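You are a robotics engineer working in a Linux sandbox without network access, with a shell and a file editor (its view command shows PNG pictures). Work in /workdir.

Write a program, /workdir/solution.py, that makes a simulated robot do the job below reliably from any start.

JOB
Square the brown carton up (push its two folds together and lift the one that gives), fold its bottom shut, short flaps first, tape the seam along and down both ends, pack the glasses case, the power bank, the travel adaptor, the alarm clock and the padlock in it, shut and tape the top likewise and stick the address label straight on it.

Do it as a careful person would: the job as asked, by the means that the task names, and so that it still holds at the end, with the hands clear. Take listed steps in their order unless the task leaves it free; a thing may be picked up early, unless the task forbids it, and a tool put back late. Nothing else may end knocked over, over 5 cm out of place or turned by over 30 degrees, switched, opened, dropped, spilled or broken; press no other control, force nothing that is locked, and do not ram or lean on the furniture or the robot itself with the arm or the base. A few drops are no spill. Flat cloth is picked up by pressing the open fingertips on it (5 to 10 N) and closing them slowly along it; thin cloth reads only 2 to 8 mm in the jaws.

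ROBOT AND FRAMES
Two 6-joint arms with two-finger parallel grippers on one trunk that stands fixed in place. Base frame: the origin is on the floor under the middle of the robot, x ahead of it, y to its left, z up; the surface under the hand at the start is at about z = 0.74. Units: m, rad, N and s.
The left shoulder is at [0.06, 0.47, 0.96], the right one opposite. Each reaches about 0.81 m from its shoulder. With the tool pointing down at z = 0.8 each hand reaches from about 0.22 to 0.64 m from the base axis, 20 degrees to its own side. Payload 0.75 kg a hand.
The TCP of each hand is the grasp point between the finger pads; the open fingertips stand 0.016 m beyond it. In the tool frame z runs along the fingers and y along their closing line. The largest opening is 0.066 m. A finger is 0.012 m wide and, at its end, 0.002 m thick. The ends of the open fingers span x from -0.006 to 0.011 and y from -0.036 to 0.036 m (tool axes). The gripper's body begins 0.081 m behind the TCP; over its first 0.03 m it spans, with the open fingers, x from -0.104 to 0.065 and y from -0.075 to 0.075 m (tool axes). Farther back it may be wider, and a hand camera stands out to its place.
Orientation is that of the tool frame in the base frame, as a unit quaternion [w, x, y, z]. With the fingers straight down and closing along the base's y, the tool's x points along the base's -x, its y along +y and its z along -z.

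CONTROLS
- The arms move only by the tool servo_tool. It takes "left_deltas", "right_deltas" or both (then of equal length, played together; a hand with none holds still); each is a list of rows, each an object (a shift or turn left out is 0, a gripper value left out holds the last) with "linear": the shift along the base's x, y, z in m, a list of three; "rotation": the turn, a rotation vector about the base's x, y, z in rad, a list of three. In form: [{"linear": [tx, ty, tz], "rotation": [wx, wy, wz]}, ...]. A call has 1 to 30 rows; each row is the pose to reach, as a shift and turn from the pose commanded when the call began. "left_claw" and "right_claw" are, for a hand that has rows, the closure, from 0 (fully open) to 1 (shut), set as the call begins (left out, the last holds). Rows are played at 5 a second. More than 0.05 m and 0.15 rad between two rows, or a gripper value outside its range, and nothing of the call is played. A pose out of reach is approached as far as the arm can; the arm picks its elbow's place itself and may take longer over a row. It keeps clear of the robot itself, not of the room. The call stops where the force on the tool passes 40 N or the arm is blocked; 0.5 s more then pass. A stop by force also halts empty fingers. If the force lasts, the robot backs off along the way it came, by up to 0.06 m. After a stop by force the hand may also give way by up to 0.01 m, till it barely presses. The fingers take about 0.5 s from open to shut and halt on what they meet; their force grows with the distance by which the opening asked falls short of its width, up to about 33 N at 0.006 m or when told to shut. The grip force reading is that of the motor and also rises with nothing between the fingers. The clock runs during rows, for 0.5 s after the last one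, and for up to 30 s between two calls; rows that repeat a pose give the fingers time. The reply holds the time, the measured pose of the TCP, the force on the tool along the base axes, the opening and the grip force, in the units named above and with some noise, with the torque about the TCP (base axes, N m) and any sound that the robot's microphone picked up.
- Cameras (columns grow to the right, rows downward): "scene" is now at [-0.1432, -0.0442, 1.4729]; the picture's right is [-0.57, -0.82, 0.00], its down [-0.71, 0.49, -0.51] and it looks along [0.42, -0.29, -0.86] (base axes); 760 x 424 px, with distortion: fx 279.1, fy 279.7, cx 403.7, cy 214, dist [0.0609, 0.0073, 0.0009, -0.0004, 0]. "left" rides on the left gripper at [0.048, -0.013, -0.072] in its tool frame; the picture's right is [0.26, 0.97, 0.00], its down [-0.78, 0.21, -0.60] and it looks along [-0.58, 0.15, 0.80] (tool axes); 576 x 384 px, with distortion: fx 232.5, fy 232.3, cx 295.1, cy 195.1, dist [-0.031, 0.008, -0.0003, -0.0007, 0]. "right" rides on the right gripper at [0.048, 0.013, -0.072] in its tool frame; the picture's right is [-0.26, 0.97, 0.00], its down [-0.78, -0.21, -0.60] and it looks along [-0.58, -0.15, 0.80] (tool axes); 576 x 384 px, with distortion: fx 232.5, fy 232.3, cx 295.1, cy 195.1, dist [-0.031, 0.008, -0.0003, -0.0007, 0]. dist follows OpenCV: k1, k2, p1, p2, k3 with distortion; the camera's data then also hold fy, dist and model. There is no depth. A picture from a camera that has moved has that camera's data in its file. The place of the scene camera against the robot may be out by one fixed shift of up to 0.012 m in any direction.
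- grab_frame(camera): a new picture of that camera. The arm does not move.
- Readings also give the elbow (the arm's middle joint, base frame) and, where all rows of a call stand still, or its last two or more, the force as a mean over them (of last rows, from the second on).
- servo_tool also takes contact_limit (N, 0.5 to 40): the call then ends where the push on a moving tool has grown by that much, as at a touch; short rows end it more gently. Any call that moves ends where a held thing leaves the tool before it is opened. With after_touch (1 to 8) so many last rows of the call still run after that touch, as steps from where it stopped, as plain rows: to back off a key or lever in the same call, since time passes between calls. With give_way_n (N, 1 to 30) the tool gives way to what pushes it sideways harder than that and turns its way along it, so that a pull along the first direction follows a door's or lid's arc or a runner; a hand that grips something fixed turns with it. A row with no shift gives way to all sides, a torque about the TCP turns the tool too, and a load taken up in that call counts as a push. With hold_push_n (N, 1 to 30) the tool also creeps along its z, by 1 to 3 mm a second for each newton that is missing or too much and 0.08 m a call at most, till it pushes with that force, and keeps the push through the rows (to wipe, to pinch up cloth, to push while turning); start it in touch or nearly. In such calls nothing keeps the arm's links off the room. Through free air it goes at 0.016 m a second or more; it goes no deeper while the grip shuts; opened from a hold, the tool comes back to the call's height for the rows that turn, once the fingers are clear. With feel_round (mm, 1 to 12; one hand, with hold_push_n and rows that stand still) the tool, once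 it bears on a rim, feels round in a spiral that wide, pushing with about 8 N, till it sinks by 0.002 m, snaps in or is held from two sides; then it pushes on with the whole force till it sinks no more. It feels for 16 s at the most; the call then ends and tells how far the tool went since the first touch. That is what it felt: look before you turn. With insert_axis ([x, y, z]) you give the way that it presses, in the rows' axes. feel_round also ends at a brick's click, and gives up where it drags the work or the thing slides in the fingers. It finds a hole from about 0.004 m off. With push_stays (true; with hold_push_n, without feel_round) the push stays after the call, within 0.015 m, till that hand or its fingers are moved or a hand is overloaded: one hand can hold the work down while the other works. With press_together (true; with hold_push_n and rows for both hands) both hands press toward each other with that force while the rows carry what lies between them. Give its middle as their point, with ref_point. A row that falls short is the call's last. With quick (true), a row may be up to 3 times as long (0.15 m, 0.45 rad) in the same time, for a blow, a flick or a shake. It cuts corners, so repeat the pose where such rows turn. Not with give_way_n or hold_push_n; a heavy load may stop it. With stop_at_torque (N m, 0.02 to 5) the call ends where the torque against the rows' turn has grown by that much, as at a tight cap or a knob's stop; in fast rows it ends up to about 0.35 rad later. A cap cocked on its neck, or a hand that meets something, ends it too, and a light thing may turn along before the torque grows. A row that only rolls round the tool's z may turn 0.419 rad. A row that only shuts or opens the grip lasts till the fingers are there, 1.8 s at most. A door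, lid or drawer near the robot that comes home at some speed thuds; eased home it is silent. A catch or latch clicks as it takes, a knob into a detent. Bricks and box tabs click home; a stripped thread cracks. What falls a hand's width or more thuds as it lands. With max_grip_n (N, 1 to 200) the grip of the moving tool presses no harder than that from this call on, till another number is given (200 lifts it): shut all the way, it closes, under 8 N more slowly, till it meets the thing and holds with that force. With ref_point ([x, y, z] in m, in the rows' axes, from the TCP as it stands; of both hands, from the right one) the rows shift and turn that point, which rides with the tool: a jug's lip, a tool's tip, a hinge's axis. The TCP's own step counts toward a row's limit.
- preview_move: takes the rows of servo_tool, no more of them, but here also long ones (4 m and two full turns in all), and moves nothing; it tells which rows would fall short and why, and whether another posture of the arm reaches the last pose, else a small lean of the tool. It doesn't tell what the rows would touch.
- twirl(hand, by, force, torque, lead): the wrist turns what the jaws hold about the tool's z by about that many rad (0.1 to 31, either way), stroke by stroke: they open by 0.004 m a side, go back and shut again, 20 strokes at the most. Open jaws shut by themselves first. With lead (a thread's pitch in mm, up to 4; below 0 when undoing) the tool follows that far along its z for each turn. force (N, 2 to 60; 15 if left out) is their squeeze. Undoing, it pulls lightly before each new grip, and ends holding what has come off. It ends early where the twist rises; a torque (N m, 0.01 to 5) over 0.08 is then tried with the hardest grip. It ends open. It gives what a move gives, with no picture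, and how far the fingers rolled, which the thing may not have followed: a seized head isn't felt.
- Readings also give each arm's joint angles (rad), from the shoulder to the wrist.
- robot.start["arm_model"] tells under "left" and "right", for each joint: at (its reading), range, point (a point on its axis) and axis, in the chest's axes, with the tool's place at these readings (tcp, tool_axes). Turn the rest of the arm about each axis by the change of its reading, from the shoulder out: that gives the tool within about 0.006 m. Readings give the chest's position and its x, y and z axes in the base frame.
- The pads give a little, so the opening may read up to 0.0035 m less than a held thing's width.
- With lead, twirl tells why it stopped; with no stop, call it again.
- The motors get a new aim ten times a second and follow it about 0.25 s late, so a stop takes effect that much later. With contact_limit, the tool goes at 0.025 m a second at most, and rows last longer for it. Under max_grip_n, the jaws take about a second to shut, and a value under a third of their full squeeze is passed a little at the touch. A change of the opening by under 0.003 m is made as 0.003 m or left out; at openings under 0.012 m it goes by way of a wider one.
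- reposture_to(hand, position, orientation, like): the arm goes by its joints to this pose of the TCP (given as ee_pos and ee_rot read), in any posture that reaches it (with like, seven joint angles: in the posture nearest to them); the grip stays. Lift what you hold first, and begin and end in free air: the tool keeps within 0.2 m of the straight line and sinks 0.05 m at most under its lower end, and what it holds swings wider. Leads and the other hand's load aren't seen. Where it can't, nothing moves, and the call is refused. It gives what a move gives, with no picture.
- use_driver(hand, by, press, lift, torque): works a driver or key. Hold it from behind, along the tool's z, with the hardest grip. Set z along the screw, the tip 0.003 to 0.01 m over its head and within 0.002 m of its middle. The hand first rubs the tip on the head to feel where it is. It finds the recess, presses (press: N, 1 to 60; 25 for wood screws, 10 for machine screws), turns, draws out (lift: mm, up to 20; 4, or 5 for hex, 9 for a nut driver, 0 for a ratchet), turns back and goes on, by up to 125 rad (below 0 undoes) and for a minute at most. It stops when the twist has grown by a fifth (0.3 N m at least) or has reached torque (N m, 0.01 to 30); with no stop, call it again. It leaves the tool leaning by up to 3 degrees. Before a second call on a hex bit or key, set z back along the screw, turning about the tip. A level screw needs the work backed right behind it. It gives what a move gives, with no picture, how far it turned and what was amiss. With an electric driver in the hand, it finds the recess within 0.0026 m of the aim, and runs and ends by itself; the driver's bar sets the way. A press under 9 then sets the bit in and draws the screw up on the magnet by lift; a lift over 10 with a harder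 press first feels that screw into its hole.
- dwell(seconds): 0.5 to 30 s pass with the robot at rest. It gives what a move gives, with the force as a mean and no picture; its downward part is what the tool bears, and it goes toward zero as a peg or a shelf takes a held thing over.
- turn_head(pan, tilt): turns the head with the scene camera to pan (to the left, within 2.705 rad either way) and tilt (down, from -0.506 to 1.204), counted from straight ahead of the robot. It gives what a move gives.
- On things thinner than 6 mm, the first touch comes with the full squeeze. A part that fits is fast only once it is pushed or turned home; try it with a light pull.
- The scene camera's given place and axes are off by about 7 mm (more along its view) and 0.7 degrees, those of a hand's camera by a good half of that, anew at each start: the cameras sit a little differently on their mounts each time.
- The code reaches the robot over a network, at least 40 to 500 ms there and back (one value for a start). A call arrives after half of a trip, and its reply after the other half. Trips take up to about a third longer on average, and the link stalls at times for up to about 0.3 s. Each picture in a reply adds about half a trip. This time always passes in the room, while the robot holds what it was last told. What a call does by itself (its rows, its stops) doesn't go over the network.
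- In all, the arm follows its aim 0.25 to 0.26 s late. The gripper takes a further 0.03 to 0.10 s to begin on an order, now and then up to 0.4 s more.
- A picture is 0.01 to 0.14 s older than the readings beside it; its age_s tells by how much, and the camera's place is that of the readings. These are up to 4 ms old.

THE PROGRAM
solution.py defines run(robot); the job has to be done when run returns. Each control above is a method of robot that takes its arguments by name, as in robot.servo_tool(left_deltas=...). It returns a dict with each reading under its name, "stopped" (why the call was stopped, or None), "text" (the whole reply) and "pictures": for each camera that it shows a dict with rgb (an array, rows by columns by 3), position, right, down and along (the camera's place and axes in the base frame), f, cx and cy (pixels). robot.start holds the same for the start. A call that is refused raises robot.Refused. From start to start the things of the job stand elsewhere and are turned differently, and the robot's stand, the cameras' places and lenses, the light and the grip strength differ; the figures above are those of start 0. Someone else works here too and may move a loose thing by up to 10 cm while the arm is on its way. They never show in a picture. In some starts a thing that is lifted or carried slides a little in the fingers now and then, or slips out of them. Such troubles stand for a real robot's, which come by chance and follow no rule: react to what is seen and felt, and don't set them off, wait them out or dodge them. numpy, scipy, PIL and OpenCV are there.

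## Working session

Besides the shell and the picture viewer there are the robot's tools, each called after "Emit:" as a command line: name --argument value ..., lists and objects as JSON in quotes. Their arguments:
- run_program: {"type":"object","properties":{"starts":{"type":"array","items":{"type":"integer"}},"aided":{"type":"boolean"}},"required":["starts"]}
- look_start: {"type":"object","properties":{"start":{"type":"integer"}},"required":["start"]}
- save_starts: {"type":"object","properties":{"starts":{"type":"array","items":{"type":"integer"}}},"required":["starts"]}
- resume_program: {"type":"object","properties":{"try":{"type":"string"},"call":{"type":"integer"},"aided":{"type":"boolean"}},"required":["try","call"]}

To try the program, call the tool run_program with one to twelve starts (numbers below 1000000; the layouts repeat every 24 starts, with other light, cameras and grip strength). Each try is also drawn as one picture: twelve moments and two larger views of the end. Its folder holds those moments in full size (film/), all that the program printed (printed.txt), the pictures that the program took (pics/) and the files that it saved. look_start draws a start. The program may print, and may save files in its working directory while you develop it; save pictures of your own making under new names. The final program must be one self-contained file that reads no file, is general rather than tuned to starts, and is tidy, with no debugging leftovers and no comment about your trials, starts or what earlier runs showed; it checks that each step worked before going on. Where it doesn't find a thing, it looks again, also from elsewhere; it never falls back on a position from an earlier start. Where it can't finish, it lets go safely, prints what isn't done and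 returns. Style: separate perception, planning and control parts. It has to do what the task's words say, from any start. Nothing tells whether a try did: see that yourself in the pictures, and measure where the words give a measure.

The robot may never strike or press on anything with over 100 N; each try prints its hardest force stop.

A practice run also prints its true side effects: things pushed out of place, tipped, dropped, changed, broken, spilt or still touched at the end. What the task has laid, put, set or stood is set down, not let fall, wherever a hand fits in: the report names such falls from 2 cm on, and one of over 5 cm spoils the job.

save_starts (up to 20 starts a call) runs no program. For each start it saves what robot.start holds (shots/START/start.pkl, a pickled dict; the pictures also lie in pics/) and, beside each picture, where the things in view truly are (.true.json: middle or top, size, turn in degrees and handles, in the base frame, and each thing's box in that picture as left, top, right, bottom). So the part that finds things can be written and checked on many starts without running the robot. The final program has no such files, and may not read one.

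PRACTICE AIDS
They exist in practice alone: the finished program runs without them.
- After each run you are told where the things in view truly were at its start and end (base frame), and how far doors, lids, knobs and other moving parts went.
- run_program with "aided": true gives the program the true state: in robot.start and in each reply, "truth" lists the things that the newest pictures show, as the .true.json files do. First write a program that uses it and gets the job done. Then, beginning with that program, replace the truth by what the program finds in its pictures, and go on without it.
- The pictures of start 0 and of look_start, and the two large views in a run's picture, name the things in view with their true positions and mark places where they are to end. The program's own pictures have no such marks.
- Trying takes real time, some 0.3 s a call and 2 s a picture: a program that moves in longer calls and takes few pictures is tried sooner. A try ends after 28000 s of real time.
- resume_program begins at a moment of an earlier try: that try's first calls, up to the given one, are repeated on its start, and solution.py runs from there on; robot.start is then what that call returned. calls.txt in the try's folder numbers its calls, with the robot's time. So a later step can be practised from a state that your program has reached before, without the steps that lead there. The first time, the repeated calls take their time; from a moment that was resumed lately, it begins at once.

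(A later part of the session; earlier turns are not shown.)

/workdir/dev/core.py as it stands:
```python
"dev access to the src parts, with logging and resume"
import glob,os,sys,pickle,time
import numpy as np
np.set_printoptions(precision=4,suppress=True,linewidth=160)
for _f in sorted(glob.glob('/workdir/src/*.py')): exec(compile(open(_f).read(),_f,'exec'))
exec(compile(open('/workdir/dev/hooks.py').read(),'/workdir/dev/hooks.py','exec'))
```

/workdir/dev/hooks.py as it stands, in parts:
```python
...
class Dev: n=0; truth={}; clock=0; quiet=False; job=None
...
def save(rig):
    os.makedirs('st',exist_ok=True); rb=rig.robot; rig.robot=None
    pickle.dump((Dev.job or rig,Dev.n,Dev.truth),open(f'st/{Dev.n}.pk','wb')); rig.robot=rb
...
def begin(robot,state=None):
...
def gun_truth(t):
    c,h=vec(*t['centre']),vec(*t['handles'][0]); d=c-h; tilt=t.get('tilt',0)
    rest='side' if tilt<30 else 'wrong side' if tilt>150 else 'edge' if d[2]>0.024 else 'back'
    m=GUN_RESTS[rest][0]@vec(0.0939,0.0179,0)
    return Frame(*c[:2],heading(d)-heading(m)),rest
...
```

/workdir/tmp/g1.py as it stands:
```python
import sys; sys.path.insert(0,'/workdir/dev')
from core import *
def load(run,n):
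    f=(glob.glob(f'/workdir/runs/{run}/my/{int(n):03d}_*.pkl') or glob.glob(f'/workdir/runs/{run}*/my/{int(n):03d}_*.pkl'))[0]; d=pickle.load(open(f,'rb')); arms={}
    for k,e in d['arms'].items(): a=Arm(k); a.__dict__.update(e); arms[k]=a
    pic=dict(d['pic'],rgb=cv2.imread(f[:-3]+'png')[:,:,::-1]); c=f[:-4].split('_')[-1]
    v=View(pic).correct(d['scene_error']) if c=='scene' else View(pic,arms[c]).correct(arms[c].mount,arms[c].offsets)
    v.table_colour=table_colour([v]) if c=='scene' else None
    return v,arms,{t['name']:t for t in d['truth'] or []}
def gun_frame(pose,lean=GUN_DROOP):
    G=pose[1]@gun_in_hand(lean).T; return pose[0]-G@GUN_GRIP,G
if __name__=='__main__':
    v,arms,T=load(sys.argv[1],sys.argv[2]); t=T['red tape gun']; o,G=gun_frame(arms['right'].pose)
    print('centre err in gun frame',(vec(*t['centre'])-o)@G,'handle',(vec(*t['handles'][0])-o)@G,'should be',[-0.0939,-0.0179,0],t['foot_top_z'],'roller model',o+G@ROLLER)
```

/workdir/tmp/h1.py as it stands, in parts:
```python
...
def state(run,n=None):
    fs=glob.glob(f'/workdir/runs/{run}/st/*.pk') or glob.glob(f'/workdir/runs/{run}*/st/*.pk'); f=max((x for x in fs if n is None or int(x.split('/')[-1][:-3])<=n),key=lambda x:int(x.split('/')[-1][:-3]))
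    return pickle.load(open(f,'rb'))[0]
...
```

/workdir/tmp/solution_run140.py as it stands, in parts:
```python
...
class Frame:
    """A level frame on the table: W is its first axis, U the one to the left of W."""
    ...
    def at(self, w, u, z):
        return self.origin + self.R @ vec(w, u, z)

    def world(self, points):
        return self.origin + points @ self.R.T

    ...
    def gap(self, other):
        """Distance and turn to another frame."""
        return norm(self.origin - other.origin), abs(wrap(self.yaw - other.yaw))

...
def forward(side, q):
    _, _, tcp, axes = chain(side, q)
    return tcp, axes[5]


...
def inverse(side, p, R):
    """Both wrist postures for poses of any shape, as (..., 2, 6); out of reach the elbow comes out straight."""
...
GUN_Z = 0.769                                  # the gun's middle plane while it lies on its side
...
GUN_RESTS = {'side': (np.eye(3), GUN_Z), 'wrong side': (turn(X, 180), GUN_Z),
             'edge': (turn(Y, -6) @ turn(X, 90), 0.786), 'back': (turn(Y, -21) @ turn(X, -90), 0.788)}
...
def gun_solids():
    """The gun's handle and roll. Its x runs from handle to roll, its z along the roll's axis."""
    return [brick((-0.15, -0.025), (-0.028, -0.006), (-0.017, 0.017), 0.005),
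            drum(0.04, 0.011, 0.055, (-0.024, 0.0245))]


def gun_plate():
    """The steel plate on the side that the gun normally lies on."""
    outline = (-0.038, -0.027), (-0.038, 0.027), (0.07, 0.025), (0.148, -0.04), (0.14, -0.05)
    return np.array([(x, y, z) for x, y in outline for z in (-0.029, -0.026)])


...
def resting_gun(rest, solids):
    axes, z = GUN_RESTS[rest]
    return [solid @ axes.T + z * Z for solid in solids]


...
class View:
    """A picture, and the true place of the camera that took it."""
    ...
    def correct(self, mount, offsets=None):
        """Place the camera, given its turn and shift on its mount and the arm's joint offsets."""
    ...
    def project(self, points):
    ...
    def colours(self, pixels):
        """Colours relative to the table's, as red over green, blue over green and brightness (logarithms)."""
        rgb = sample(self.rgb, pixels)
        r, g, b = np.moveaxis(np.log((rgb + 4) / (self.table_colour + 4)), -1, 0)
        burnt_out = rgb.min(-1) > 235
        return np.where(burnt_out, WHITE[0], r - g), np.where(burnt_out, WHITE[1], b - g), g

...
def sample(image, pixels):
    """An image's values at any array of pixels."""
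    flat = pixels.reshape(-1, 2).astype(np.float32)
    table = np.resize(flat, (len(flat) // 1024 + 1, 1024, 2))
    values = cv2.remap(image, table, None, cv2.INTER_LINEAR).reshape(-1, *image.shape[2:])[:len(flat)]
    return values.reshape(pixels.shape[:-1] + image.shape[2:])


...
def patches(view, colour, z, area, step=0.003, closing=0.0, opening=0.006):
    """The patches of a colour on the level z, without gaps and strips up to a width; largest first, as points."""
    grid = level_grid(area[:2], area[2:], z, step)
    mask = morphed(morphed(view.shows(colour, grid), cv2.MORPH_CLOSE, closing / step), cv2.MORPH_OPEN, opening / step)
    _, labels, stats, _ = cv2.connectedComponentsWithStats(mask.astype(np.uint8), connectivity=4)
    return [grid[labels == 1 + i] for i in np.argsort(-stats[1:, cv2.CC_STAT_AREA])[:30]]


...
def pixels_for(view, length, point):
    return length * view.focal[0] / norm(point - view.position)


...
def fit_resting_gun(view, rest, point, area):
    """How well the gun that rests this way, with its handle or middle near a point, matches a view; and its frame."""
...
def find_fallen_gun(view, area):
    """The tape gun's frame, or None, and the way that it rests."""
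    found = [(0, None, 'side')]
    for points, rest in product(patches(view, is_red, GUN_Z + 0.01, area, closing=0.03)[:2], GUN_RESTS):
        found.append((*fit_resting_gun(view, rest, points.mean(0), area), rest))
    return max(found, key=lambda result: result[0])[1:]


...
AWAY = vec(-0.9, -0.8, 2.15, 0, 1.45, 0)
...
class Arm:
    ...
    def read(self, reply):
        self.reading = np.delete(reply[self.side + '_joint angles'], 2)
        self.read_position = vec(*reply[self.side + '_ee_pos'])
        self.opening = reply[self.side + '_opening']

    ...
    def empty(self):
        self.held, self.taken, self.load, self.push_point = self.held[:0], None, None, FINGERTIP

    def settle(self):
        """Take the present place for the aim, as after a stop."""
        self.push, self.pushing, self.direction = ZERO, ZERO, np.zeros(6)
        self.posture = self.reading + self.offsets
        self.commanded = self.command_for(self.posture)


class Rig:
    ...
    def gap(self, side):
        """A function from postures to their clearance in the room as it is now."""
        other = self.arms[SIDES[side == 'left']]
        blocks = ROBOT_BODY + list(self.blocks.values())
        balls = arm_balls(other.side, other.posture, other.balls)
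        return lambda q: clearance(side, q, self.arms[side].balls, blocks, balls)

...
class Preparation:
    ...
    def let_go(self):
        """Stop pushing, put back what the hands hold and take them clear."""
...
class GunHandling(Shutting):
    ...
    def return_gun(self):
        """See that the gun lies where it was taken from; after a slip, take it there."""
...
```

```bash
cd /workdir; python3 - <<'P'
import cv2,numpy as np
d='/workdir/runs/140_start4027/pics/'
names='707_scene 713_right 717_right 721_left 737_scene 743_right 747_right 755_right 768_scene 774_right 782_right 807_scene'.split()
ims=[]
for n in names:
    i=cv2.imread(d+n+'.png')
    if 'scene' in n: i=i[170:310,480:690]
    i=cv2.resize(i,(420,280),interpolation=cv2.INTER_CUBIC); cv2.putText(i,n,(5,18),0,0.6,(0,0,255),2); ims.append(i)
cv2.imwrite('/workdir/tmp/v.png',np.vstack([np.hstack(ims[k:k+3]) for k in range(0,12,3)]))
P
sed -n '685,715p' runs/140_start4027/calls.txt | awk '{printf "%s:%s:%s ", $1,$2,substr($4,1,4)}'
```

```text
685:1685.4:serv 686:1688.6:serv 687:1694.7:serv 688:1695.8:serv 689:1697.5:serv 690:1699.4:serv 691:1701.1:serv 692:1703.3:serv 693:1704.5:serv 694:1705.7:repo 695:1708.4:serv 696:1709.7:repo 697:1710.8:serv 698:1712.0:serv 699:1712.4:grab 700:1713.9:serv 701:1715.0:serv 702:1715.4:grab 703:1717.0:grab 704:1721.2:serv 705:1721.6:grab 706:1725.7:serv 707:1726.6:grab 708:1729.4:serv 709:1729.8:grab 710:1732.7:serv 711:1733.5:grab 712:1740.6:serv 713:1740.9:grab 714:1747.9:serv 715:1748.3:grab 
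```

View /workdir/tmp/v.png

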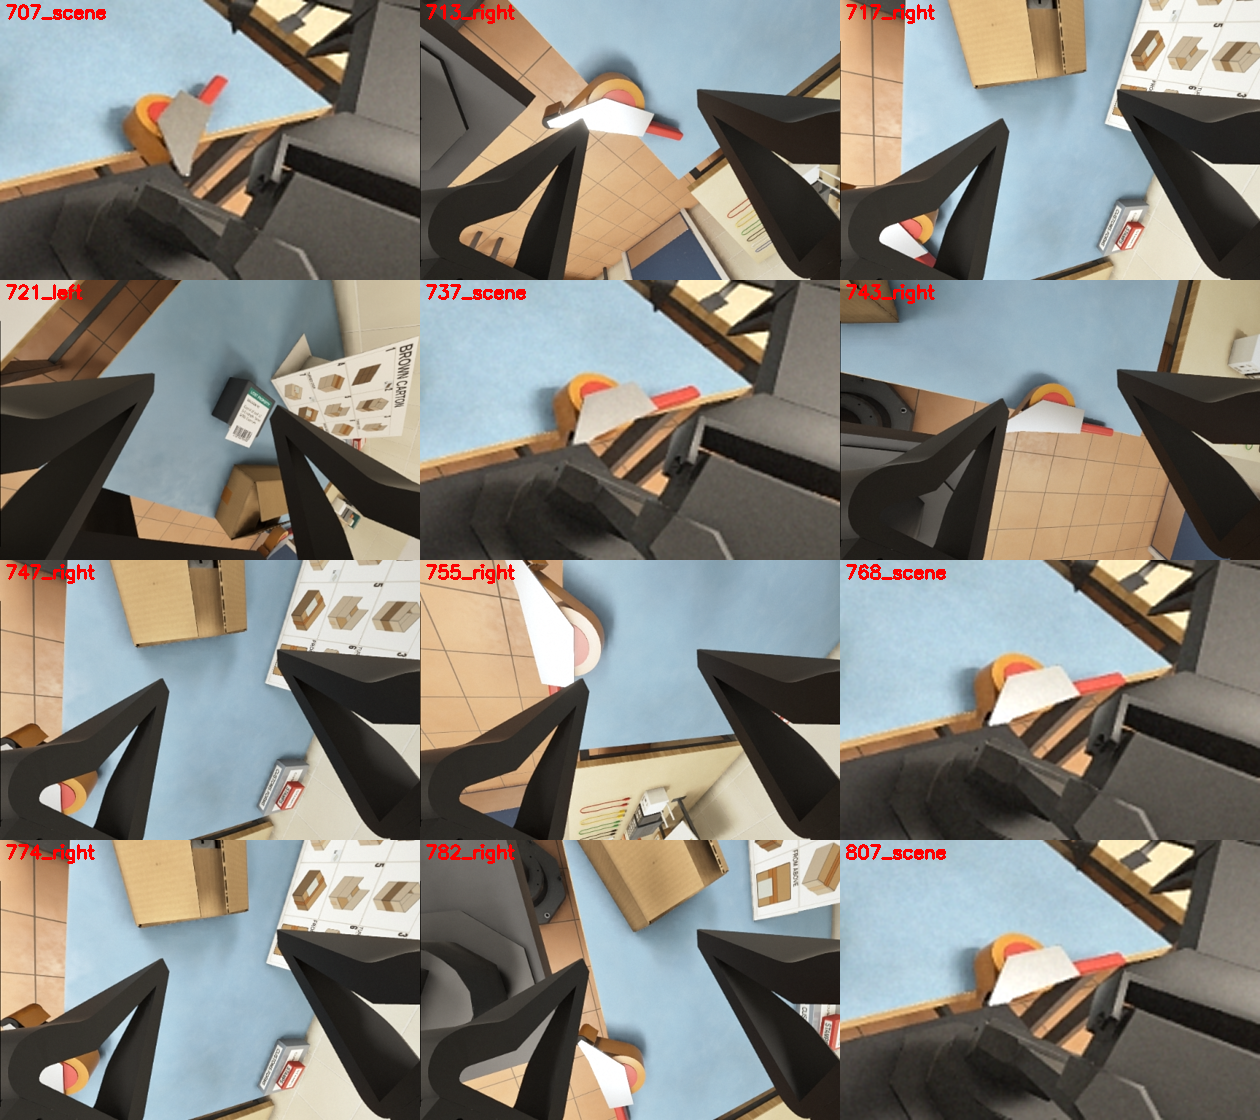

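```bash
cd /workdir; dev/build dev; cat solution.py
```

```text
import sys; sys.path.insert(0,'/workdir/dev')
from core import *
def run(robot): whole(robot)
```

Emit:
run_program --starts '[4027,4020]' --aided true

```text
start 4027: the program ran to its end; ended at 1949 s after 812 calls; force stops 0; side effects: none; picture: runs/141_start4027/film.png
truly, at the start (base frame, m): glasses case middle [0.416, 0.176, 0.757], turned -49.0 degrees; brown carton inside top [0.457, -0.287, 0.841], turned -83.0 degrees; power bank middle [0.329, -0.005, 0.751], turned 54.0 degrees; travel adaptor middle [0.348, -0.112, 0.759], turned -66.0 degrees; alarm clock middle [0.461, -0.087, 0.752], turned -103.0 degrees; padlock middle [0.622, -0.099, 0.749], turned 160.0 degrees; address label middle [0.563, 0.027, 0.815], turned -77.0 degrees; folded teal t-shirt middle [0.469, 0.705, 0.771], turned -89.0 degrees; folded teal t-shirt middle [0.461, 0.696, 0.75], turned -91.0 degrees; brown carton left bottom flap middle [0.402, -0.266, 0.749], turned to 0.0 degrees (shut 90.0, open 0.0); brown carton front bottom flap middle [0.402, -0.294, 0.742], turned to 0.0 degrees (shut 90.0, open 0.0); brown carton left wall middle [0.495, -0.254, 0.749], turned to 2.0 degrees (shut 90.0, open 0.0); brown carton back bottom flap middle [0.426, -0.487, 0.752], turned to 0.0 degrees (shut 90.0, open 0.0); brown carton left top flap middle [0.588, -0.242, 0.749], turned to 0.0 degrees (shut 90.0, open 0.0); brown carton back wall middle [0.523, -0.475, 0.752], turned to 178.0 degrees (shut 90.0, open 0.0); brown carton front top flap middle [0.595, -0.269, 0.742], turned to 0.0 degrees (shut 90.0, open 0.0)
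truly, at the end (base frame, m): address label middle [0.326, -0.2, 0.84], turned -177.0 degrees; red tape gun middle [0.435, -0.706, 0.769], turned -1.0 degrees; folded teal t-shirt middle [0.469, 0.705, 0.771], turned -89.0 degrees; folded teal t-shirt middle [0.461, 0.696, 0.75], turned -91.0 degrees
truly, parts that move: brown carton left bottom flap turns from 90 (shut) to 0 (open) degrees: 0 at the start, 0 to 108 on the way, 89.8 at the end; brown carton front bottom flap turns from 90 (shut) to 0 (open) degrees: 0 at the start, -0.5 to 90.3 on the way, 90 at the end; brown carton left wall turns from 90 (shut) to 0 (open) degrees: 2 at the start, 2 to 135 on the way, 90 at the end; brown carton back bottom flap turns from 90 (shut) to 0 (open) degrees: 0 at the start, 0 to 90.2 on the way, 90.1 at the end; brown carton left top flap turns from 90 (shut) to 0 (open) degrees: 0 at the start, 0 to 105.8 on the way, 89.9 at the end; brown carton back wall turns from 90 (shut) to 0 (open) degrees: 178 at the start, 45 to 178 on the way, 90 at the end; brown carton front top flap turns from 90 (shut) to 0 (open) degrees: 0 at the start, -3.6 to 90.2 on the way, 90 at the end; brown carton back top flap turns from 90 (shut) to 0 (open) degrees: 0 at the start, -1.7 to 90.3 on the way, 90.2 at the end

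start 4020: the program ran to its end; ended at 2050 s after 961 calls; force stops 0; side effects: none; picture: runs/141_start4020/film.png
truly, at the start (base frame, m): glasses case middle [0.402, 0.0, 0.757], turned 7.0 degrees; brown carton inside top [0.523, -0.35, 0.841], turned -89.0 degrees; power bank middle [0.505, -0.131, 0.751], turned 71.0 degrees; travel adaptor middle [0.411, -0.121, 0.759], turned -72.0 degrees; alarm clock middle [0.631, 0.089, 0.752], turned -177.0 degrees; padlock middle [0.409, 0.127, 0.749], turned -77.0 degrees; address label middle [0.62, -0.068, 0.815], turned -81.0 degrees; folded teal t-shirt middle [0.519, 0.655, 0.771], turned -89.0 degrees; folded teal t-shirt middle [0.511, 0.646, 0.75], turned -91.0 degrees; brown carton left bottom flap middle [0.471, -0.324, 0.749], turned to 0.0 degrees (shut 90.0, open 0.0); brown carton front bottom flap middle [0.467, -0.351, 0.742], turned to 0.0 degrees (shut 90.0, open 0.0); brown carton left wall middle [0.564, -0.322, 0.749], turned to 2.0 degrees (shut 90.0, open 0.0); brown carton back bottom flap middle [0.471, -0.546, 0.752], turned to 0.0 degrees (shut 90.0, open 0.0); brown carton back wall middle [0.568, -0.544, 0.752], turned to 178.0 degrees (shut 90.0, open 0.0); brown carton left top flap middle [0.658, -0.32, 0.749], turned to 0.0 degrees (shut 90.0, open 0.0); brown carton front top flap middle [0.662, -0.348, 0.742], turned to 0.0 degrees (shut 90.0, open 0.0)
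truly, at the end (base frame, m): brown carton middle [0.519, -0.143, 0.79], turned -51.0 degrees; address label middle [0.398, -0.226, 0.84], turned -141.0 degrees
truly, parts that move: brown carton left bottom flap turns from 90 (shut) to 0 (open) degrees: 0 at the start, 0 to 106.5 on the way, 89.8 at the end; brown carton front bottom flap turns from 90 (shut) to 0 (open) degrees: 0 at the start, -0.5 to 90.3 on the way, 90 at the end; brown carton left wall turns from 90 (shut) to 0 (open) degrees: 2 at the start, 2 to 135 on the way, 90.2 at the end; brown carton back bottom flap turns from 90 (shut) to 0 (open) degrees: 0 at the start, 0 to 90.2 on the way, 90.1 at the end; brown carton back wall turns from 90 (shut) to 0 (open) degrees: 178 at the start, 45 to 178 on the way, 89.8 at the end; brown carton left top flap turns from 90 (shut) to 0 (open) degrees: 0 at the start, 0 to 105.5 on the way, 89.8 at the end; brown carton front top flap turns from 90 (shut) to 0 (open) degrees: 0 at the start, -2.1 to 90.2 on the way, 89.9 at the end; brown carton right bottom flap turns from 90 (shut) to 0 (open) degrees: -0 at the start, -0 to 119.5 on the way, 89.8 at the end
```

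```bash
cd /workdir; dev/ev 141 200; grep -A70 '^STEP 13' runs/141_start4020/log.txt | grep -E '^(FIT|STEP|stick|WHERE)' | cut -c1-140; grep -E '^FIT' runs/141_start4020/log.txt | tail -16 | cut -c1-110
```

```text
== 141_start4020
<0:0> <1:6> <2:51> clear_next: (right hand): the held thing left the tool @63 clear_next:255 put_aside:264 carry:208 take:182  clear_next: the travel adaptor is not where it was @94 clear_next:255 put_aside:264 carry:208 take:165 home_in:154 <3:138> <4:160> <5:189> <6:209> <7:264> B0 <8:369> <9:372> <10:417> pack_next: (right hand): the held thing left the tool @532 pack_next:77 stow:43 take:182  <11:611> <12:685> B0 <13:791> <14:958> DONE 961 t=2050 cpu=109 
== 141_start4027
<0:0> <1:6> <2:48> <3:115> <4:127> <5:156> <6:176> <7:231> B0 <8:336> <9:339> <10:384> pack_next: (right hand): the held thing left the tool @499 pack_next:77 stow:43 take:182  <11:534> <12:608> B0 <13:714> <14:809> DONE 812 t=1948 cpu=102 
STEP 13 stick the label on 791 t=1718 cpu=102
FIT 794 (0.4054, -0.2629, 23.6) [89.8 86.3 90.  87.6 90. ] | T [0.495, -0.228, 0.79] yaw 23.0 tilt 90 
FIT 798 (0.4056, -0.2629, 23.6) [89.9 86.7 90.  87.3 90. ] | T [0.495, -0.228, 0.79] yaw 23.0 tilt 90 
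FIT 816 (0.4335, -0.2155, 33.3) [89.8 86.8 90.  88.2 90. ] | T [0.515, -0.166, 0.79] yaw 33.0 tilt 90 
FIT 834 (0.4411, -0.2088, 33.9) [90.  86.8 90.  87.8 90. ] | T [0.522, -0.158, 0.79] yaw 34.0 tilt 90 
FIT 685 (0.4240, -0.2282, 13.1) [90.  42.4 83.3 41.4 82.9] | T [0.519, -0.211, 0.79] yaw 13.0 tilt 90 
FIT 688 (0.4240, -0.2282, 13.1) [90.  42.3 83.  41.4 82.8] | T [0.519, -0.211, 0.79] yaw 13.0 tilt 90 
FIT 691 (0.4240, -0.2282, 13.0) [90.  42.3 82.9 41.4 83.2] | T [0.519, -0.211, 0.79] yaw 13.0 tilt 90 
FIT 709 (0.4035, -0.2635, 23.3) [89.7 42.1 81.7 42.9 82.3] | T [0.494, -0.229, 0.79] yaw 23.0 tilt 90 backT=44
FIT 716 (0.4050, -0.2627, 23.5) [89.9 89.8 90.  43.5 90. ] | T [0.495, -0.228, 0.79] yaw 23.0 tilt 90 left=90.
FIT 726 (0.4055, -0.2630, 23.6) [89.7 88.2 90.  88.6 90. ] | T [0.495, -0.228, 0.79] yaw 23.0 tilt 90 left=90.
FIT 786 (0.4055, -0.2630, 23.5) [89.9 86.6 90.  87.5 90. ] | T  
FIT 794 (0.4054, -0.2629, 23.6) [89.8 86.3 90.  87.6 90. ] | T [0.495, -0.228, 0.79] yaw 23.0 tilt 90 
FIT 798 (0.4056, -0.2629, 23.6) [89.9 86.7 90.  87.3 90. ] | T [0.495, -0.228, 0.79] yaw 23.0 tilt 90 
FIT 816 (0.4335, -0.2155, 33.3) [89.8 86.8 90.  88.2 90. ] | T [0.515, -0.166, 0.79] yaw 33.0 tilt 90 
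FIT 834 (0.4411, -0.2088, 33.9) [90.  86.8 90.  87.8 90. ] | T [0.522, -0.158, 0.79] yaw 34.0 tilt 90 
FIT 852 (0.4527, -0.2077, 40.3) [90.  87.1 90.  88.  90. ] | T [0.527, -0.148, 0.79] yaw 40.0 tilt 90 
FIT 870 (0.4463, -0.2171, 26.6) [89.9 86.5 90.  87.6 90. ] | T [0.534, -0.178, 0.79] yaw 26.0 tilt 90 
FIT 888 (0.4504, -0.2059, 39.6) [89.8 86.9 90.  88.3 90. ] | T [0.526, -0.148, 0.79] yaw 39.0 tilt 90 
FIT 910 (0.4455, -0.1993, 39.2) [90.  87.  90.  87.9 90. ] | T [0.521, -0.142, 0.79] yaw 39.0 tilt 90 
FIT 957 (0.4429, -0.2010, 39.1) [89.8 87.1 90.  88.1 90. ] | T [0.519, -0.143, 0.79] yaw 39.0 tilt 90 
```

```bash
cd /workdir; cat dev/do dev/drops dev/ed.py; grep -E '^\[6[2-6][0-9] .* r .*op=0.0[12]' runs/141_start4027/log.txt | head -5 | cut -c1-120; cat >> dev/hooks.py <<'P'
def adopt(robot,state,n,then='recover',**k):
    "go on in a try of the real build, with the knowledge from a dev try on the same start"
    j=begin(robot,state); j.__class__=Labelling; Dev.job=j; Dev.n=n
    for a in j.rig.arms.values(): a.read(robot.start); a.empty(); a.settle()
    save(j.rig); import traceback
    try:
        j.let_go(); Dev.gunwatch=k.get('watch',1)
        for i in range(k.get('tries',2)):
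            try: j.return_gun(); break
            except Trouble as e: print('return_gun:',e); Dev.gunwatch=0; j.let_go()
        print('DONE',Dev.n); save(j.rig)
    except Exception: print('FAILED',Dev.n,''.join(traceback.format_exc().splitlines(True)[-12:]))
P
ls runs/141_start4027/st | sort -n | awk -F. '$1>640 && $1<660' | tr '\n' ' '; grep -l '^GUN' runs/*/log.txt | wc -l; grep -h '^GUN' runs/*/log.txt | grep -c "T.*wrong"; grep -h '^GUN' runs/*/log.txt | grep -c "T.*edge"; grep -h '^GUN' runs/*/log.txt | grep -c "T.*back"; grep -h '^GUN' runs/*/log.txt | wc -l
```

```text
#!/bin/bash
printf "import sys; sys.path.insert(0,'/workdir/dev')\nfrom core import *\ndef run(robot): $1(robot,$2)\n" > /workdir/solution.py
#!/bin/bash
printf "import sys; sys.path.insert(0,'/workdir/dev')\nfrom core import *\ndef run(robot): drops(robot,$1)\n" > /workdir/solution.py
def sub(f,a,b,n=1):
    import glob
    f=glob.glob('/workdir/src/'+f+'*')[0]; s=open(f).read(); assert a in s,(f,a); open(f,'w').write(s.replace(a,b) if n==0 else s.replace(a,b,n))
def redef(f,name,new):
    "replace a top-level def/class or a method"
    import glob,re
    f=glob.glob('/workdir/src/'+f+'*')[0]; L=open(f).read().split('\n')
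    i=[k for k,l in enumerate(L) if re.match(r'\s*(def|class) '+name+r'\b',l)][0]; ind=len(L[i])-len(L[i].lstrip()); j=i+1
    while j<len(L) and (not L[j].strip() or len(L[j])-len(L[j].lstrip())>ind): j+=1
    while not L[j-1].strip(): j-=1
    if not new:
        while j<len(L) and not L[j].strip(): j+=1
    open(f,'w').write('\n'.join(L[:i]+(new.strip('\n').split('\n') if new else [])+L[j:]))
[655 t=1591] r p=[ 0.389 -0.725  0.761] e=[ 1 -1 -1] re=[0 0 0] f=[-3  2  5] op=0.0218
[656 t=1593] r p=[ 0.389 -0.724  0.82 ] e=[ 1  0 -2] re=[0 0 0] f=[  6  -8 -14] op=0.0218
[657 t=1598] r p=[ 0.475 -0.653  0.944] e=[ 0  2 -1] re=[0 0 0] f=[-12   5  -8] op=0.0218
[658 t=1605] r p=[ 0.476 -0.655  0.946] e=[1 0 1] re=[  0   0 -78] f=[-5  3 -4] op=0.0218
[659 t=1609] r p=[ 0.476 -0.655  0.946] e=[1 0 1] re=[0 0 0] f=[-4  2 -3] op=0.0218
641.pk 642.pk 643.pk 644.pk 645.pk 646.pk 647.pk 648.pk 651.pk 652.pk 654.pk 655.pk 656.pk 657.pk 659.pk 41
12
0
38
166
```

```bash
cd /workdir; dev/do adopt '(141,656,"start4027"),696,watch=1,tries=1'; cat solution.py; cat tmp/h1.py; grep -l '^GUN' runs/*/log.txt | cut -d/ -f2 | tr '\n' ' '
```

```text
import sys; sys.path.insert(0,'/workdir/dev')
from core import *
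def run(robot): adopt(robot,(141,656,"start4027"),696,watch=1,tries=1)
import sys; sys.path.insert(0,'/workdir/dev')
from core import *
def state(run,n=None):
    fs=glob.glob(f'/workdir/runs/{run}/st/*.pk') or glob.glob(f'/workdir/runs/{run}*/st/*.pk'); f=max((x for x in fs if n is None or int(x.split('/')[-1][:-3])<=n),key=lambda x:int(x.split('/')[-1][:-3]))
    return pickle.load(open(f,'rb'))[0]
def who(j,side,q,skip=()):
    c,r=arm_balls(side,q,j.rig.arms[side].balls)
    return sorted((round(float((b.distance(c)-r).min()),3),k,int((b.distance(c)-r).argmin())) for k,b in j.rig.blocks.items() if k not in skip)[:3]
100_start14 116_start1 117_start1 123_start27 124_start0 125_start0 126_start10 126_start11 126_start13 126_start15 126_start17 126_start9 127_start19 127_start20 127_start49 127_start56 127_start62 127_start66 131_start9 132_start9 133_start9 134_start9 135_start2002 135_start2003 135_start2007 135_start2013 135_start2014 135_start2019 135_start2020 135_start2021 135_start2022 137_start2021 139_start3000 139_start3002 139_start3005 139_start3007 139_start3015 139_start3016 139_start3023 141_start4020 141_start4027 
```

Emit:
resume_program --try "140_start4027" --call 696 --aided true

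```text
start 4027: the program ran to its end; ended at 1766 s after 33 calls; force stops 0; side effects: post gun on the floor; picture: runs/142_start4027/film.png
truly, at the start (base frame, m): glasses case middle [0.416, 0.176, 0.757], turned -49.0 degrees; brown carton inside top [0.457, -0.287, 0.841], turned -83.0 degrees; power bank middle [0.329, -0.005, 0.751], turned 54.0 degrees; travel adaptor middle [0.348, -0.112, 0.759], turned -66.0 degrees; alarm clock middle [0.461, -0.087, 0.752], turned -103.0 degrees; padlock middle [0.622, -0.099, 0.749], turned 160.0 degrees; address label middle [0.563, 0.027, 0.815], turned -77.0 degrees; folded teal t-shirt middle [0.469, 0.705, 0.771], turned -89.0 degrees; folded teal t-shirt middle [0.461, 0.696, 0.75], turned -91.0 degrees; brown carton left bottom flap middle [0.402, -0.266, 0.749], turned to 0.0 degrees (shut 90.0, open 0.0); brown carton front bottom flap middle [0.402, -0.294, 0.742], turned to 0.0 degrees (shut 90.0, open 0.0); brown carton left wall middle [0.495, -0.254, 0.749], turned to 2.0 degrees (shut 90.0, open 0.0); brown carton back bottom flap middle [0.426, -0.487, 0.752], turned to 0.0 degrees (shut 90.0, open 0.0); brown carton left top flap middle [0.588, -0.242, 0.749], turned to 0.0 degrees (shut 90.0, open 0.0); brown carton back wall middle [0.523, -0.475, 0.752], turned to 178.0 degrees (shut 90.0, open 0.0); brown carton front top flap middle [0.595, -0.269, 0.742], turned to 0.0 degrees (shut 90.0, open 0.0)
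truly, at the end (base frame, m): brown carton middle [0.495, -0.227, 0.79], turned -67.0 degrees; power bank middle [0.476, -0.31, 0.758], turned -69.0 degrees; address label middle [0.563, 0.027, 0.815], turned -77.0 degrees; brown carton back top flap middle [0.348, -0.29, 0.868], turned to 53.1 degrees (shut 90.0, open 0.0); folded teal t-shirt middle [0.469, 0.705, 0.771], turned -89.0 degrees; folded teal t-shirt middle [0.461, 0.696, 0.75], turned -91.0 degrees
truly, parts that move: brown carton left bottom flap turns from 90 (shut) to 0 (open) degrees: 0 at the start, 0 to 106.6 on the way, 89.8 at the end; brown carton front bottom flap turns from 90 (shut) to 0 (open) degrees: 0 at the start, -0.3 to 90.3 on the way, 90 at the end; brown carton left wall turns from 90 (shut) to 0 (open) degrees: 2 at the start, 2 to 135 on the way, 89.9 at the end; brown carton back bottom flap turns from 90 (shut) to 0 (open) degrees: 0 at the start, 0 to 90.2 on the way, 90 at the end; brown carton left top flap turns from 90 (shut) to 0 (open) degrees: 0 at the start, 0 to 105.8 on the way, 87.8 at the end; brown carton back wall turns from 90 (shut) to 0 (open) degrees: 178 at the start, 45 to 178 on the way, 90.1 at the end; brown carton front top flap turns from 90 (shut) to 0 (open) degrees: 0 at the start, -2.6 to 90.2 on the way, 52.7 at the end; brown carton back top flap turns from 90 (shut) to 0 (open) degrees: 0 at the start, -1.4 to 90.3 on the way, 53.1 at the end
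```

```bash
cd /workdir; grep -v ' l p=' runs/142_start4027/log.txt | cut -c1-190
```

```text
[697 t=1711] r p=[ 0.175 -0.614  1.089] e=[0 0 0] re=[0 0 0] f=[-2  1  2] op=0.066
[700 t=1716] r p=[ 0.175 -0.614  1.088] e=[0 0 0] re=[0 0 0] f=[-2  1  1] op=0.066
[701 t=1718] r p=[ 0.166 -0.604  1.163] e=[ 0  0 -3] re=[0 0 0] f=[-2  2 -8] op=0.066
[704 t=1722] r p=[ 0.174 -0.614  1.092] e=[-1  2  3] re=[0 0 0] f=[ 1 -4  7] op=0.066
[705 t=1723] r p=[ 0.176 -0.615  1.091] e=[0 0 2] re=[0 0 0] f=[1 1 3] op=0.066
   >> 706 heard: thud
[707 t=1725] r p=[ 0.176 -0.615  1.091] e=[0 0 1] re=[0 0 0] f=[0 1 3] op=0.066
   >> 707 heard: thud
GUN 708 None None side | T (0.2510, -0.7570, 92.2) wrong side 0.767 0.757 159 old
[710 t=1730] r p=[ 0.388 -0.429  1.053] e=[ 2 -1 -3] re=[0 0 0] f=[-8  1 -4] op=0.066
[712 t=1733] r p=[ 0.174 -0.612  1.09 ] e=[-2  3  0] re=[0 0 0] f=[ 4 -3  6] op=0.066
GUN 712 right None side | T (0.2510, -0.7570, 92.2) wrong side 0.767 0.757 159 old
GUN 716 left None side | T (0.2510, -0.7570, 92.2) wrong side 0.767 0.757 159 old
[718 t=1750] r p=[ 0.286 -0.665  1.004] e=[-1  4  0] re=[0 0 0] f=[-4  6 -3] op=0.066
[720 t=1753] r p=[ 0.177 -0.617  1.089] e=[ 2 -1 -1] re=[0 0 0] f=[ 2 -3  5] op=0.066
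GUN 720 right None side | T (0.2510, -0.7570, 92.2) wrong side 0.767 0.757 159 old
return_gun: the gun is not to be seen
WHERE 720 Trouble return_gun:73 relocate:137 seek:130
[721 t=1754] r p=[ 0.177 -0.617  1.089] e=[ 1 -1 -1] re=[0 0 0] f=[ 3 -4  4] op=0.066
[724 t=1759] r p=[ 0.176 -0.616  1.088] e=[ 1  0 -1] re=[0 0 0] f=[ 2 -2  2] op=0.066
[725 t=1761] r p=[ 0.168 -0.606  1.166] e=[ 0 -1 -1] re=[0 0 0] f=[-2  3 -8] op=0.066
[728 t=1765] r p=[ 0.175 -0.614  1.093] e=[-1  2  3] re=[0 0 0] f=[ 2 -3  6] op=0.066
[729 t=1766] r p=[ 0.175 -0.616  1.091] e=[0 0 2] re=[0 0 0] f=[2 0 6] op=0.066
DONE 729
```

```bash
cd /workdir; ls runs/142_start4027/film runs/142_start4027/pics runs/142_start4027/st | tr '\n' ' '; python3 - <<'P'
import sys; sys.path.insert(0,'/workdir/dev')
from core import *
import __main__
for n in (696,697,700,701,704,705,706,707):
    try:
        d=pickle.load(open(f'/workdir/runs/142_start4027/st/{n}.pk','rb')); t=d[2].get('red tape gun'); print(n,t['n'],t['centre'],t['handles'],t.get('tilt'))
    except Exception as e: print(n,e)
ims=[]
for f in sorted(glob.glob('/workdir/runs/142_start4027/film/*.png'))[:6]:
    i=cv2.imread(f); print(i.shape); i=cv2.resize(i[150:330,460:730],(420,280),interpolation=cv2.INTER_CUBIC); cv2.putText(i,f.split('/')[-1],(5,18),0,0.6,(0,0,255),2); ims.append(i)
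cv2.imwrite('/workdir/tmp/v.png',np.vstack([np.hstack(ims[k:k+3]) for k in range(0,6,3)]))
P
```

```text
runs/142_start4027/film: 00_0s.png 01_40s.png 02_100s.png 03_179s.png 04_296s.png 05_406s.png 06_635s.png 07_885s.png 08_1092s.png 09_1276s.png 10_1575s.png 11_1766s.png  runs/142_start4027/pics: 769_scene.json 769_scene.png 770_right.json 770_right.png 772_right.json 772_right.png 774_left.json 774_left.png 776_left.json 776_left.png 778_right.json 778_right.png 780_right.json 780_right.png  runs/142_start4027/st: 696.pk 697.pk 698.pk 699.pk 700.pk 701.pk 702.pk 703.pk 704.pk 705.pk 706.pk 707.pk 710.pk 712.pk 714.pk 716.pk 718.pk 720.pk 721.pk 722.pk 723.pk 724.pk 725.pk 726.pk 727.pk 728.pk 729.pk 696 656 [0.435, -0.703, 0.827] [[0.343, -0.724, 0.828]] 1
697 697 [0.259, -0.756, 0.768] [[0.251, -0.851, 0.761]] 171
700 700 [0.258, -0.757, 0.767] [[0.245, -0.851, 0.76]] 170
701 701 [0.255, -0.757, 0.767] [[0.242, -0.851, 0.759]] 165
704 704 [0.255, -0.757, 0.767] [[0.24, -0.851, 0.758]] 165
705 705 [0.251, -0.757, 0.767] [[0.237, -0.85, 0.757]] 159
706 705 [0.251, -0.757, 0.767] [[0.237, -0.85, 0.757]] 159
707 705 [0.251, -0.757, 0.767] [[0.237, -0.85, 0.757]] 159
(400, 640, 3)
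(400, 640, 3)
(400, 640, 3)
(400, 640, 3)
(400, 640, 3)
(400, 640, 3)
```

View /workdir/tmp/v.png

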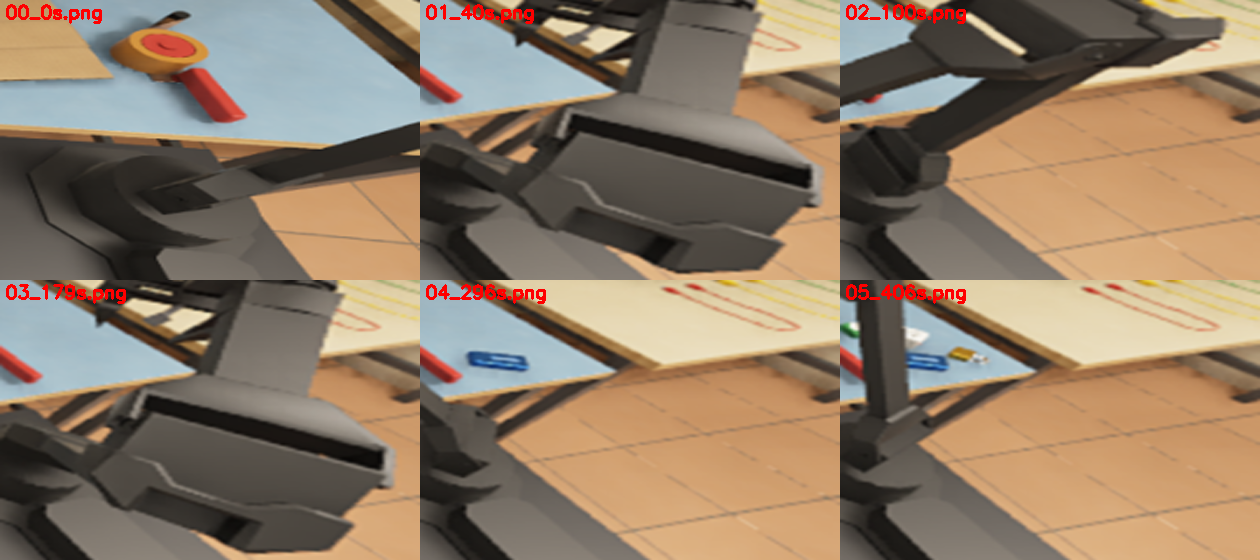

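```bash
cd /workdir; cat > tmp/gset.py <<'P'
"test set of gun pictures"
import sys; sys.path.insert(0,'/workdir/tmp')
from g1 import *
from h1 import state
import json,re
out=[]
for f in sorted(glob.glob('/workdir/runs/1[2-4]*/log.txt')):
    run=f.split('/')[-2]; j=None
    for l in open(f):
        if l.startswith('GUN ') and 'fixed' not in l:
            n=int(l.split()[1]); side=l.split()[2]
            ns=sorted(int(os.path.basename(x)[:-4].split('_')[0]) for x in glob.glob(f'/workdir/runs/{run}/my/*_{"scene" if side=="None" else side}.pkl'))
            ns=[k for k in ns if k<=n]
            if not ns: continue
            v,arms,T=load(run,ns[-1]); t=T.get('red tape gun')
            if not t: continue
            j=j or state(run); v.table_colour=j.bench.tints[v.side or 'scene']
            out.append((f'{run}:{ns[-1]}',v,j.bench.area(),*gun_truth(t),t.get('tilt',0)))
j=state('141_start4027'); ref={s:load('141_start4027',n)[0] for s,n in (('right',653),)}
def real(name):
    d='/workdir/runs/140_start4027/pics/'+name; pic=dict(json.load(open(d+'.json')),rgb=cv2.imread(d+'.png')[:,:,::-1]); c=name.split('_')[1]
    if c=='scene': v=View(pic).correct(j.rig.scene_error)
    else:
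        r=ref[c]; p0,R0=forward(c,r.reading); eye,ax=R0.T@(r.told[0]-p0),R0.T@r.told[1]; v=View(pic); R=v.told[1]@ax.T; q=inverse(c,v.told[0]-R@eye,R)
        v.side,v.reading=c,q[np.argmin(np.abs(q-AWAY).sum(1))]; a=j.rig.arms[c]; v.correct(a.mount,a.offsets)
    v.table_colour=j.bench.tints[c]; return v
for name in '707_scene 713_right 717_right'.split(): out.append(('140:'+name,real(name),j.bench.area(),Frame(0.275,-0.755,122),'wrong side',175))
for name in '737_scene 743_right 747_right 755_right 768_scene 782_right'.split(): out.append(('140:'+name,real(name),j.bench.area(),Frame(0.254,-0.757,91),'wrong side',170))
pickle.dump(out,open('/workdir/tmp/gset.pk','wb')); print(len(out))
P
ls runs/141_start4027/my | grep -E '^65' ; python3 tmp/gset.py; cat > tmp/gtest.py <<'P'
import sys; sys.path.insert(0,'/workdir/tmp')
from g1 import *
from multiprocessing import Pool
S=pickle.load(open('/workdir/tmp/gset.pk','rb'))
def one(e):
    name,v,area,f,rest,tilt=e; found=[]
    for points,r in product(patches(v,is_red,GUN_Z+0.01,area,closing=0.03)[:2],GUN_RESTS): found.append((*fit_resting_gun(v,r,points.mean(0),area),r))
    found.sort(key=lambda x:-x[0])
    if not found: return name,v.side,rest,'none',False
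    s,g,r=found[0]; d,a=g.gap(f); ok=s>0 and r==rest and d<0.02 and a<10
    return name,v.side,f'{rest} {tilt}',f'{r} s={s:.2f} d={d*1000:.0f} a={a:.0f} {g} next={found[1][0]:.2f}',ok
with Pool(4) as p: R=p.map(one,S)
for r in R:
    if not r[-1] or r[0].startswith('140') or len(sys.argv)>1: print(*r)
print(sum(r[-1] for r in R),len(R))
P
nproc; time OMP_NUM_THREADS=1 python3 tmp/gtest.py
```

```text
650_scene.pkl
650_scene.png
653_right.pkl
653_right.png
43
2
125_start0:415 None wrong side 169 back s=0.40 d=101 a=166 (0.1789, -0.6622, 221.9) next=0.31 False
125_start0:433 None wrong side 169 edge s=0.68 d=215 a=177 (0.1900, -0.8296, 245.1) next=0.40 False
140:707_scene None wrong side 175 wrong side s=2.23 d=13 a=1 (0.2708, -0.7430, 120.5) next=0.21 True
140:713_right right wrong side 175 side s=-0.70 d=109 a=37 (0.1760, -0.8010, 159.2) next=-0.70 False
140:717_right right wrong side 175 edge s=-0.20 d=61 a=166 (0.3018, -0.8096, 288.0) next=-0.34 False
140:737_scene None wrong side 170 wrong side s=0.12 d=31 a=70 (0.2796, -0.7405, 160.5) next=-0.66 False
140:743_right right wrong side 170 edge s=-0.70 d=73 a=150 (0.2519, -0.8298, 241.4) next=-0.73 False
140:747_right right wrong side 170 back s=-0.12 d=100 a=7 (0.2564, -0.6569, 98.4) next=-0.34 False
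140:755_right right wrong side none False
140:768_scene None wrong side 170 back s=-0.57 d=579 a=47 (0.4204, -0.2024, 138.1) next=-0.78 False
140:782_right right wrong side 170 edge s=-0.89 d=95 a=73 (0.1601, -0.7415, 164.0) next=-0.95 False
33 43
real	0m22.257s
user	0m42.983s
sys	0m0.343s
```

```bash
cd /workdir; cat > tmp/gshow.py <<'P'
import sys; sys.path.insert(0,'/workdir/tmp')
from g1 import *
S={e[0]:e for e in pickle.load(open('/workdir/tmp/gset.pk','rb'))}
rows=[]
for name in sys.argv[1:]:
    _,v,area,f,rest,tilt=S[name]; c=v.project(f.at(0,0,GUN_Z)); h=pixels_for(v,0.2,f.at(0,0,GUN_Z))
    px=c+np.stack(np.meshgrid(np.linspace(-h,h,300),np.linspace(-h,h,300)),-1)
    im=sample(v.rgb,px).astype(np.uint8); val=v.colours(px); m=np.zeros_like(im)
    for col,rgb in ((is_table,(60,90,160)),(is_dark,(50,50,50)),(is_white,(255,255,255)),(is_steel,(0,200,200)),(is_tape_or_its_rim,(255,200,0)),(is_red,(255,0,0))): m[col(*val)]=rgb
    g,r=find_fallen_gun(v,area); o=im.copy()
    for fr,rs,cl in ((f,rest,(0,255,0)),(g,r,(255,0,255))):
        for s in resting_gun(rs,gun_solids()+[gun_plate()]) if fr else (): cv2.polylines(o,[cv2.convexHull(((v.project(fr.world(s))-c+h)/2/h*300).astype(np.int32))],True,cl,1)
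    cv2.putText(o,name,(3,14),0,0.5,(255,0,0),1); rows.append(np.vstack([o,m]))
    hd=f.world(resting_gun(rest,[np.array([(-0.1,-0.017,0),(0.04,0,-0.029),(0.04,0.058,-0.024)])])[0]); print(name,np.round(v.colours(v.project(hd)),2).T.tolist())
cv2.imwrite('/workdir/tmp/v.png',np.hstack(rows)[:,:,::-1])
P
python3 tmp/gshow.py 140:707_scene 140:713_right 140:737_scene 140:743_right 125_start0:415
```

```text
140:707_scene [[1.1399999856948853, -0.28999999165534973, -0.800000011920929], [0.20999999344348907, -0.20999999344348907, -0.20999999344348907], [0.5600000023841858, -0.8500000238418579, -0.23999999463558197]]
140:713_right [[1.090000033378601, -0.2199999988079071, -1.0499999523162842], [0.1599999964237213, -0.12999999523162842, 0.3400000035762787], [0.41999998688697815, -0.7300000190734863, -0.07000000029802322]]
140:737_scene [[0.9399999976158142, -0.23999999463558197, -0.5899999737739563], [0.20999999344348907, -0.10999999940395355, -0.019999999552965164], [0.23000000417232513, -0.25999999046325684, -0.029999999329447746]]
140:743_right [[0.9300000071525574, -0.27000001072883606, -0.6800000071525574], [0.17000000178813934, -0.10999999940395355, 0.10000000149011612], [0.47999998927116394, -0.9399999976158142, -0.2199999988079071]]
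125_start0:415 [[1.340000033378601, 0.11999999731779099, -1.3700000047683716], [0.17000000178813934, -0.12999999523162842, -0.029999999329447746], [0.15000000596046448, -0.11999999731779099, -0.0]]
```

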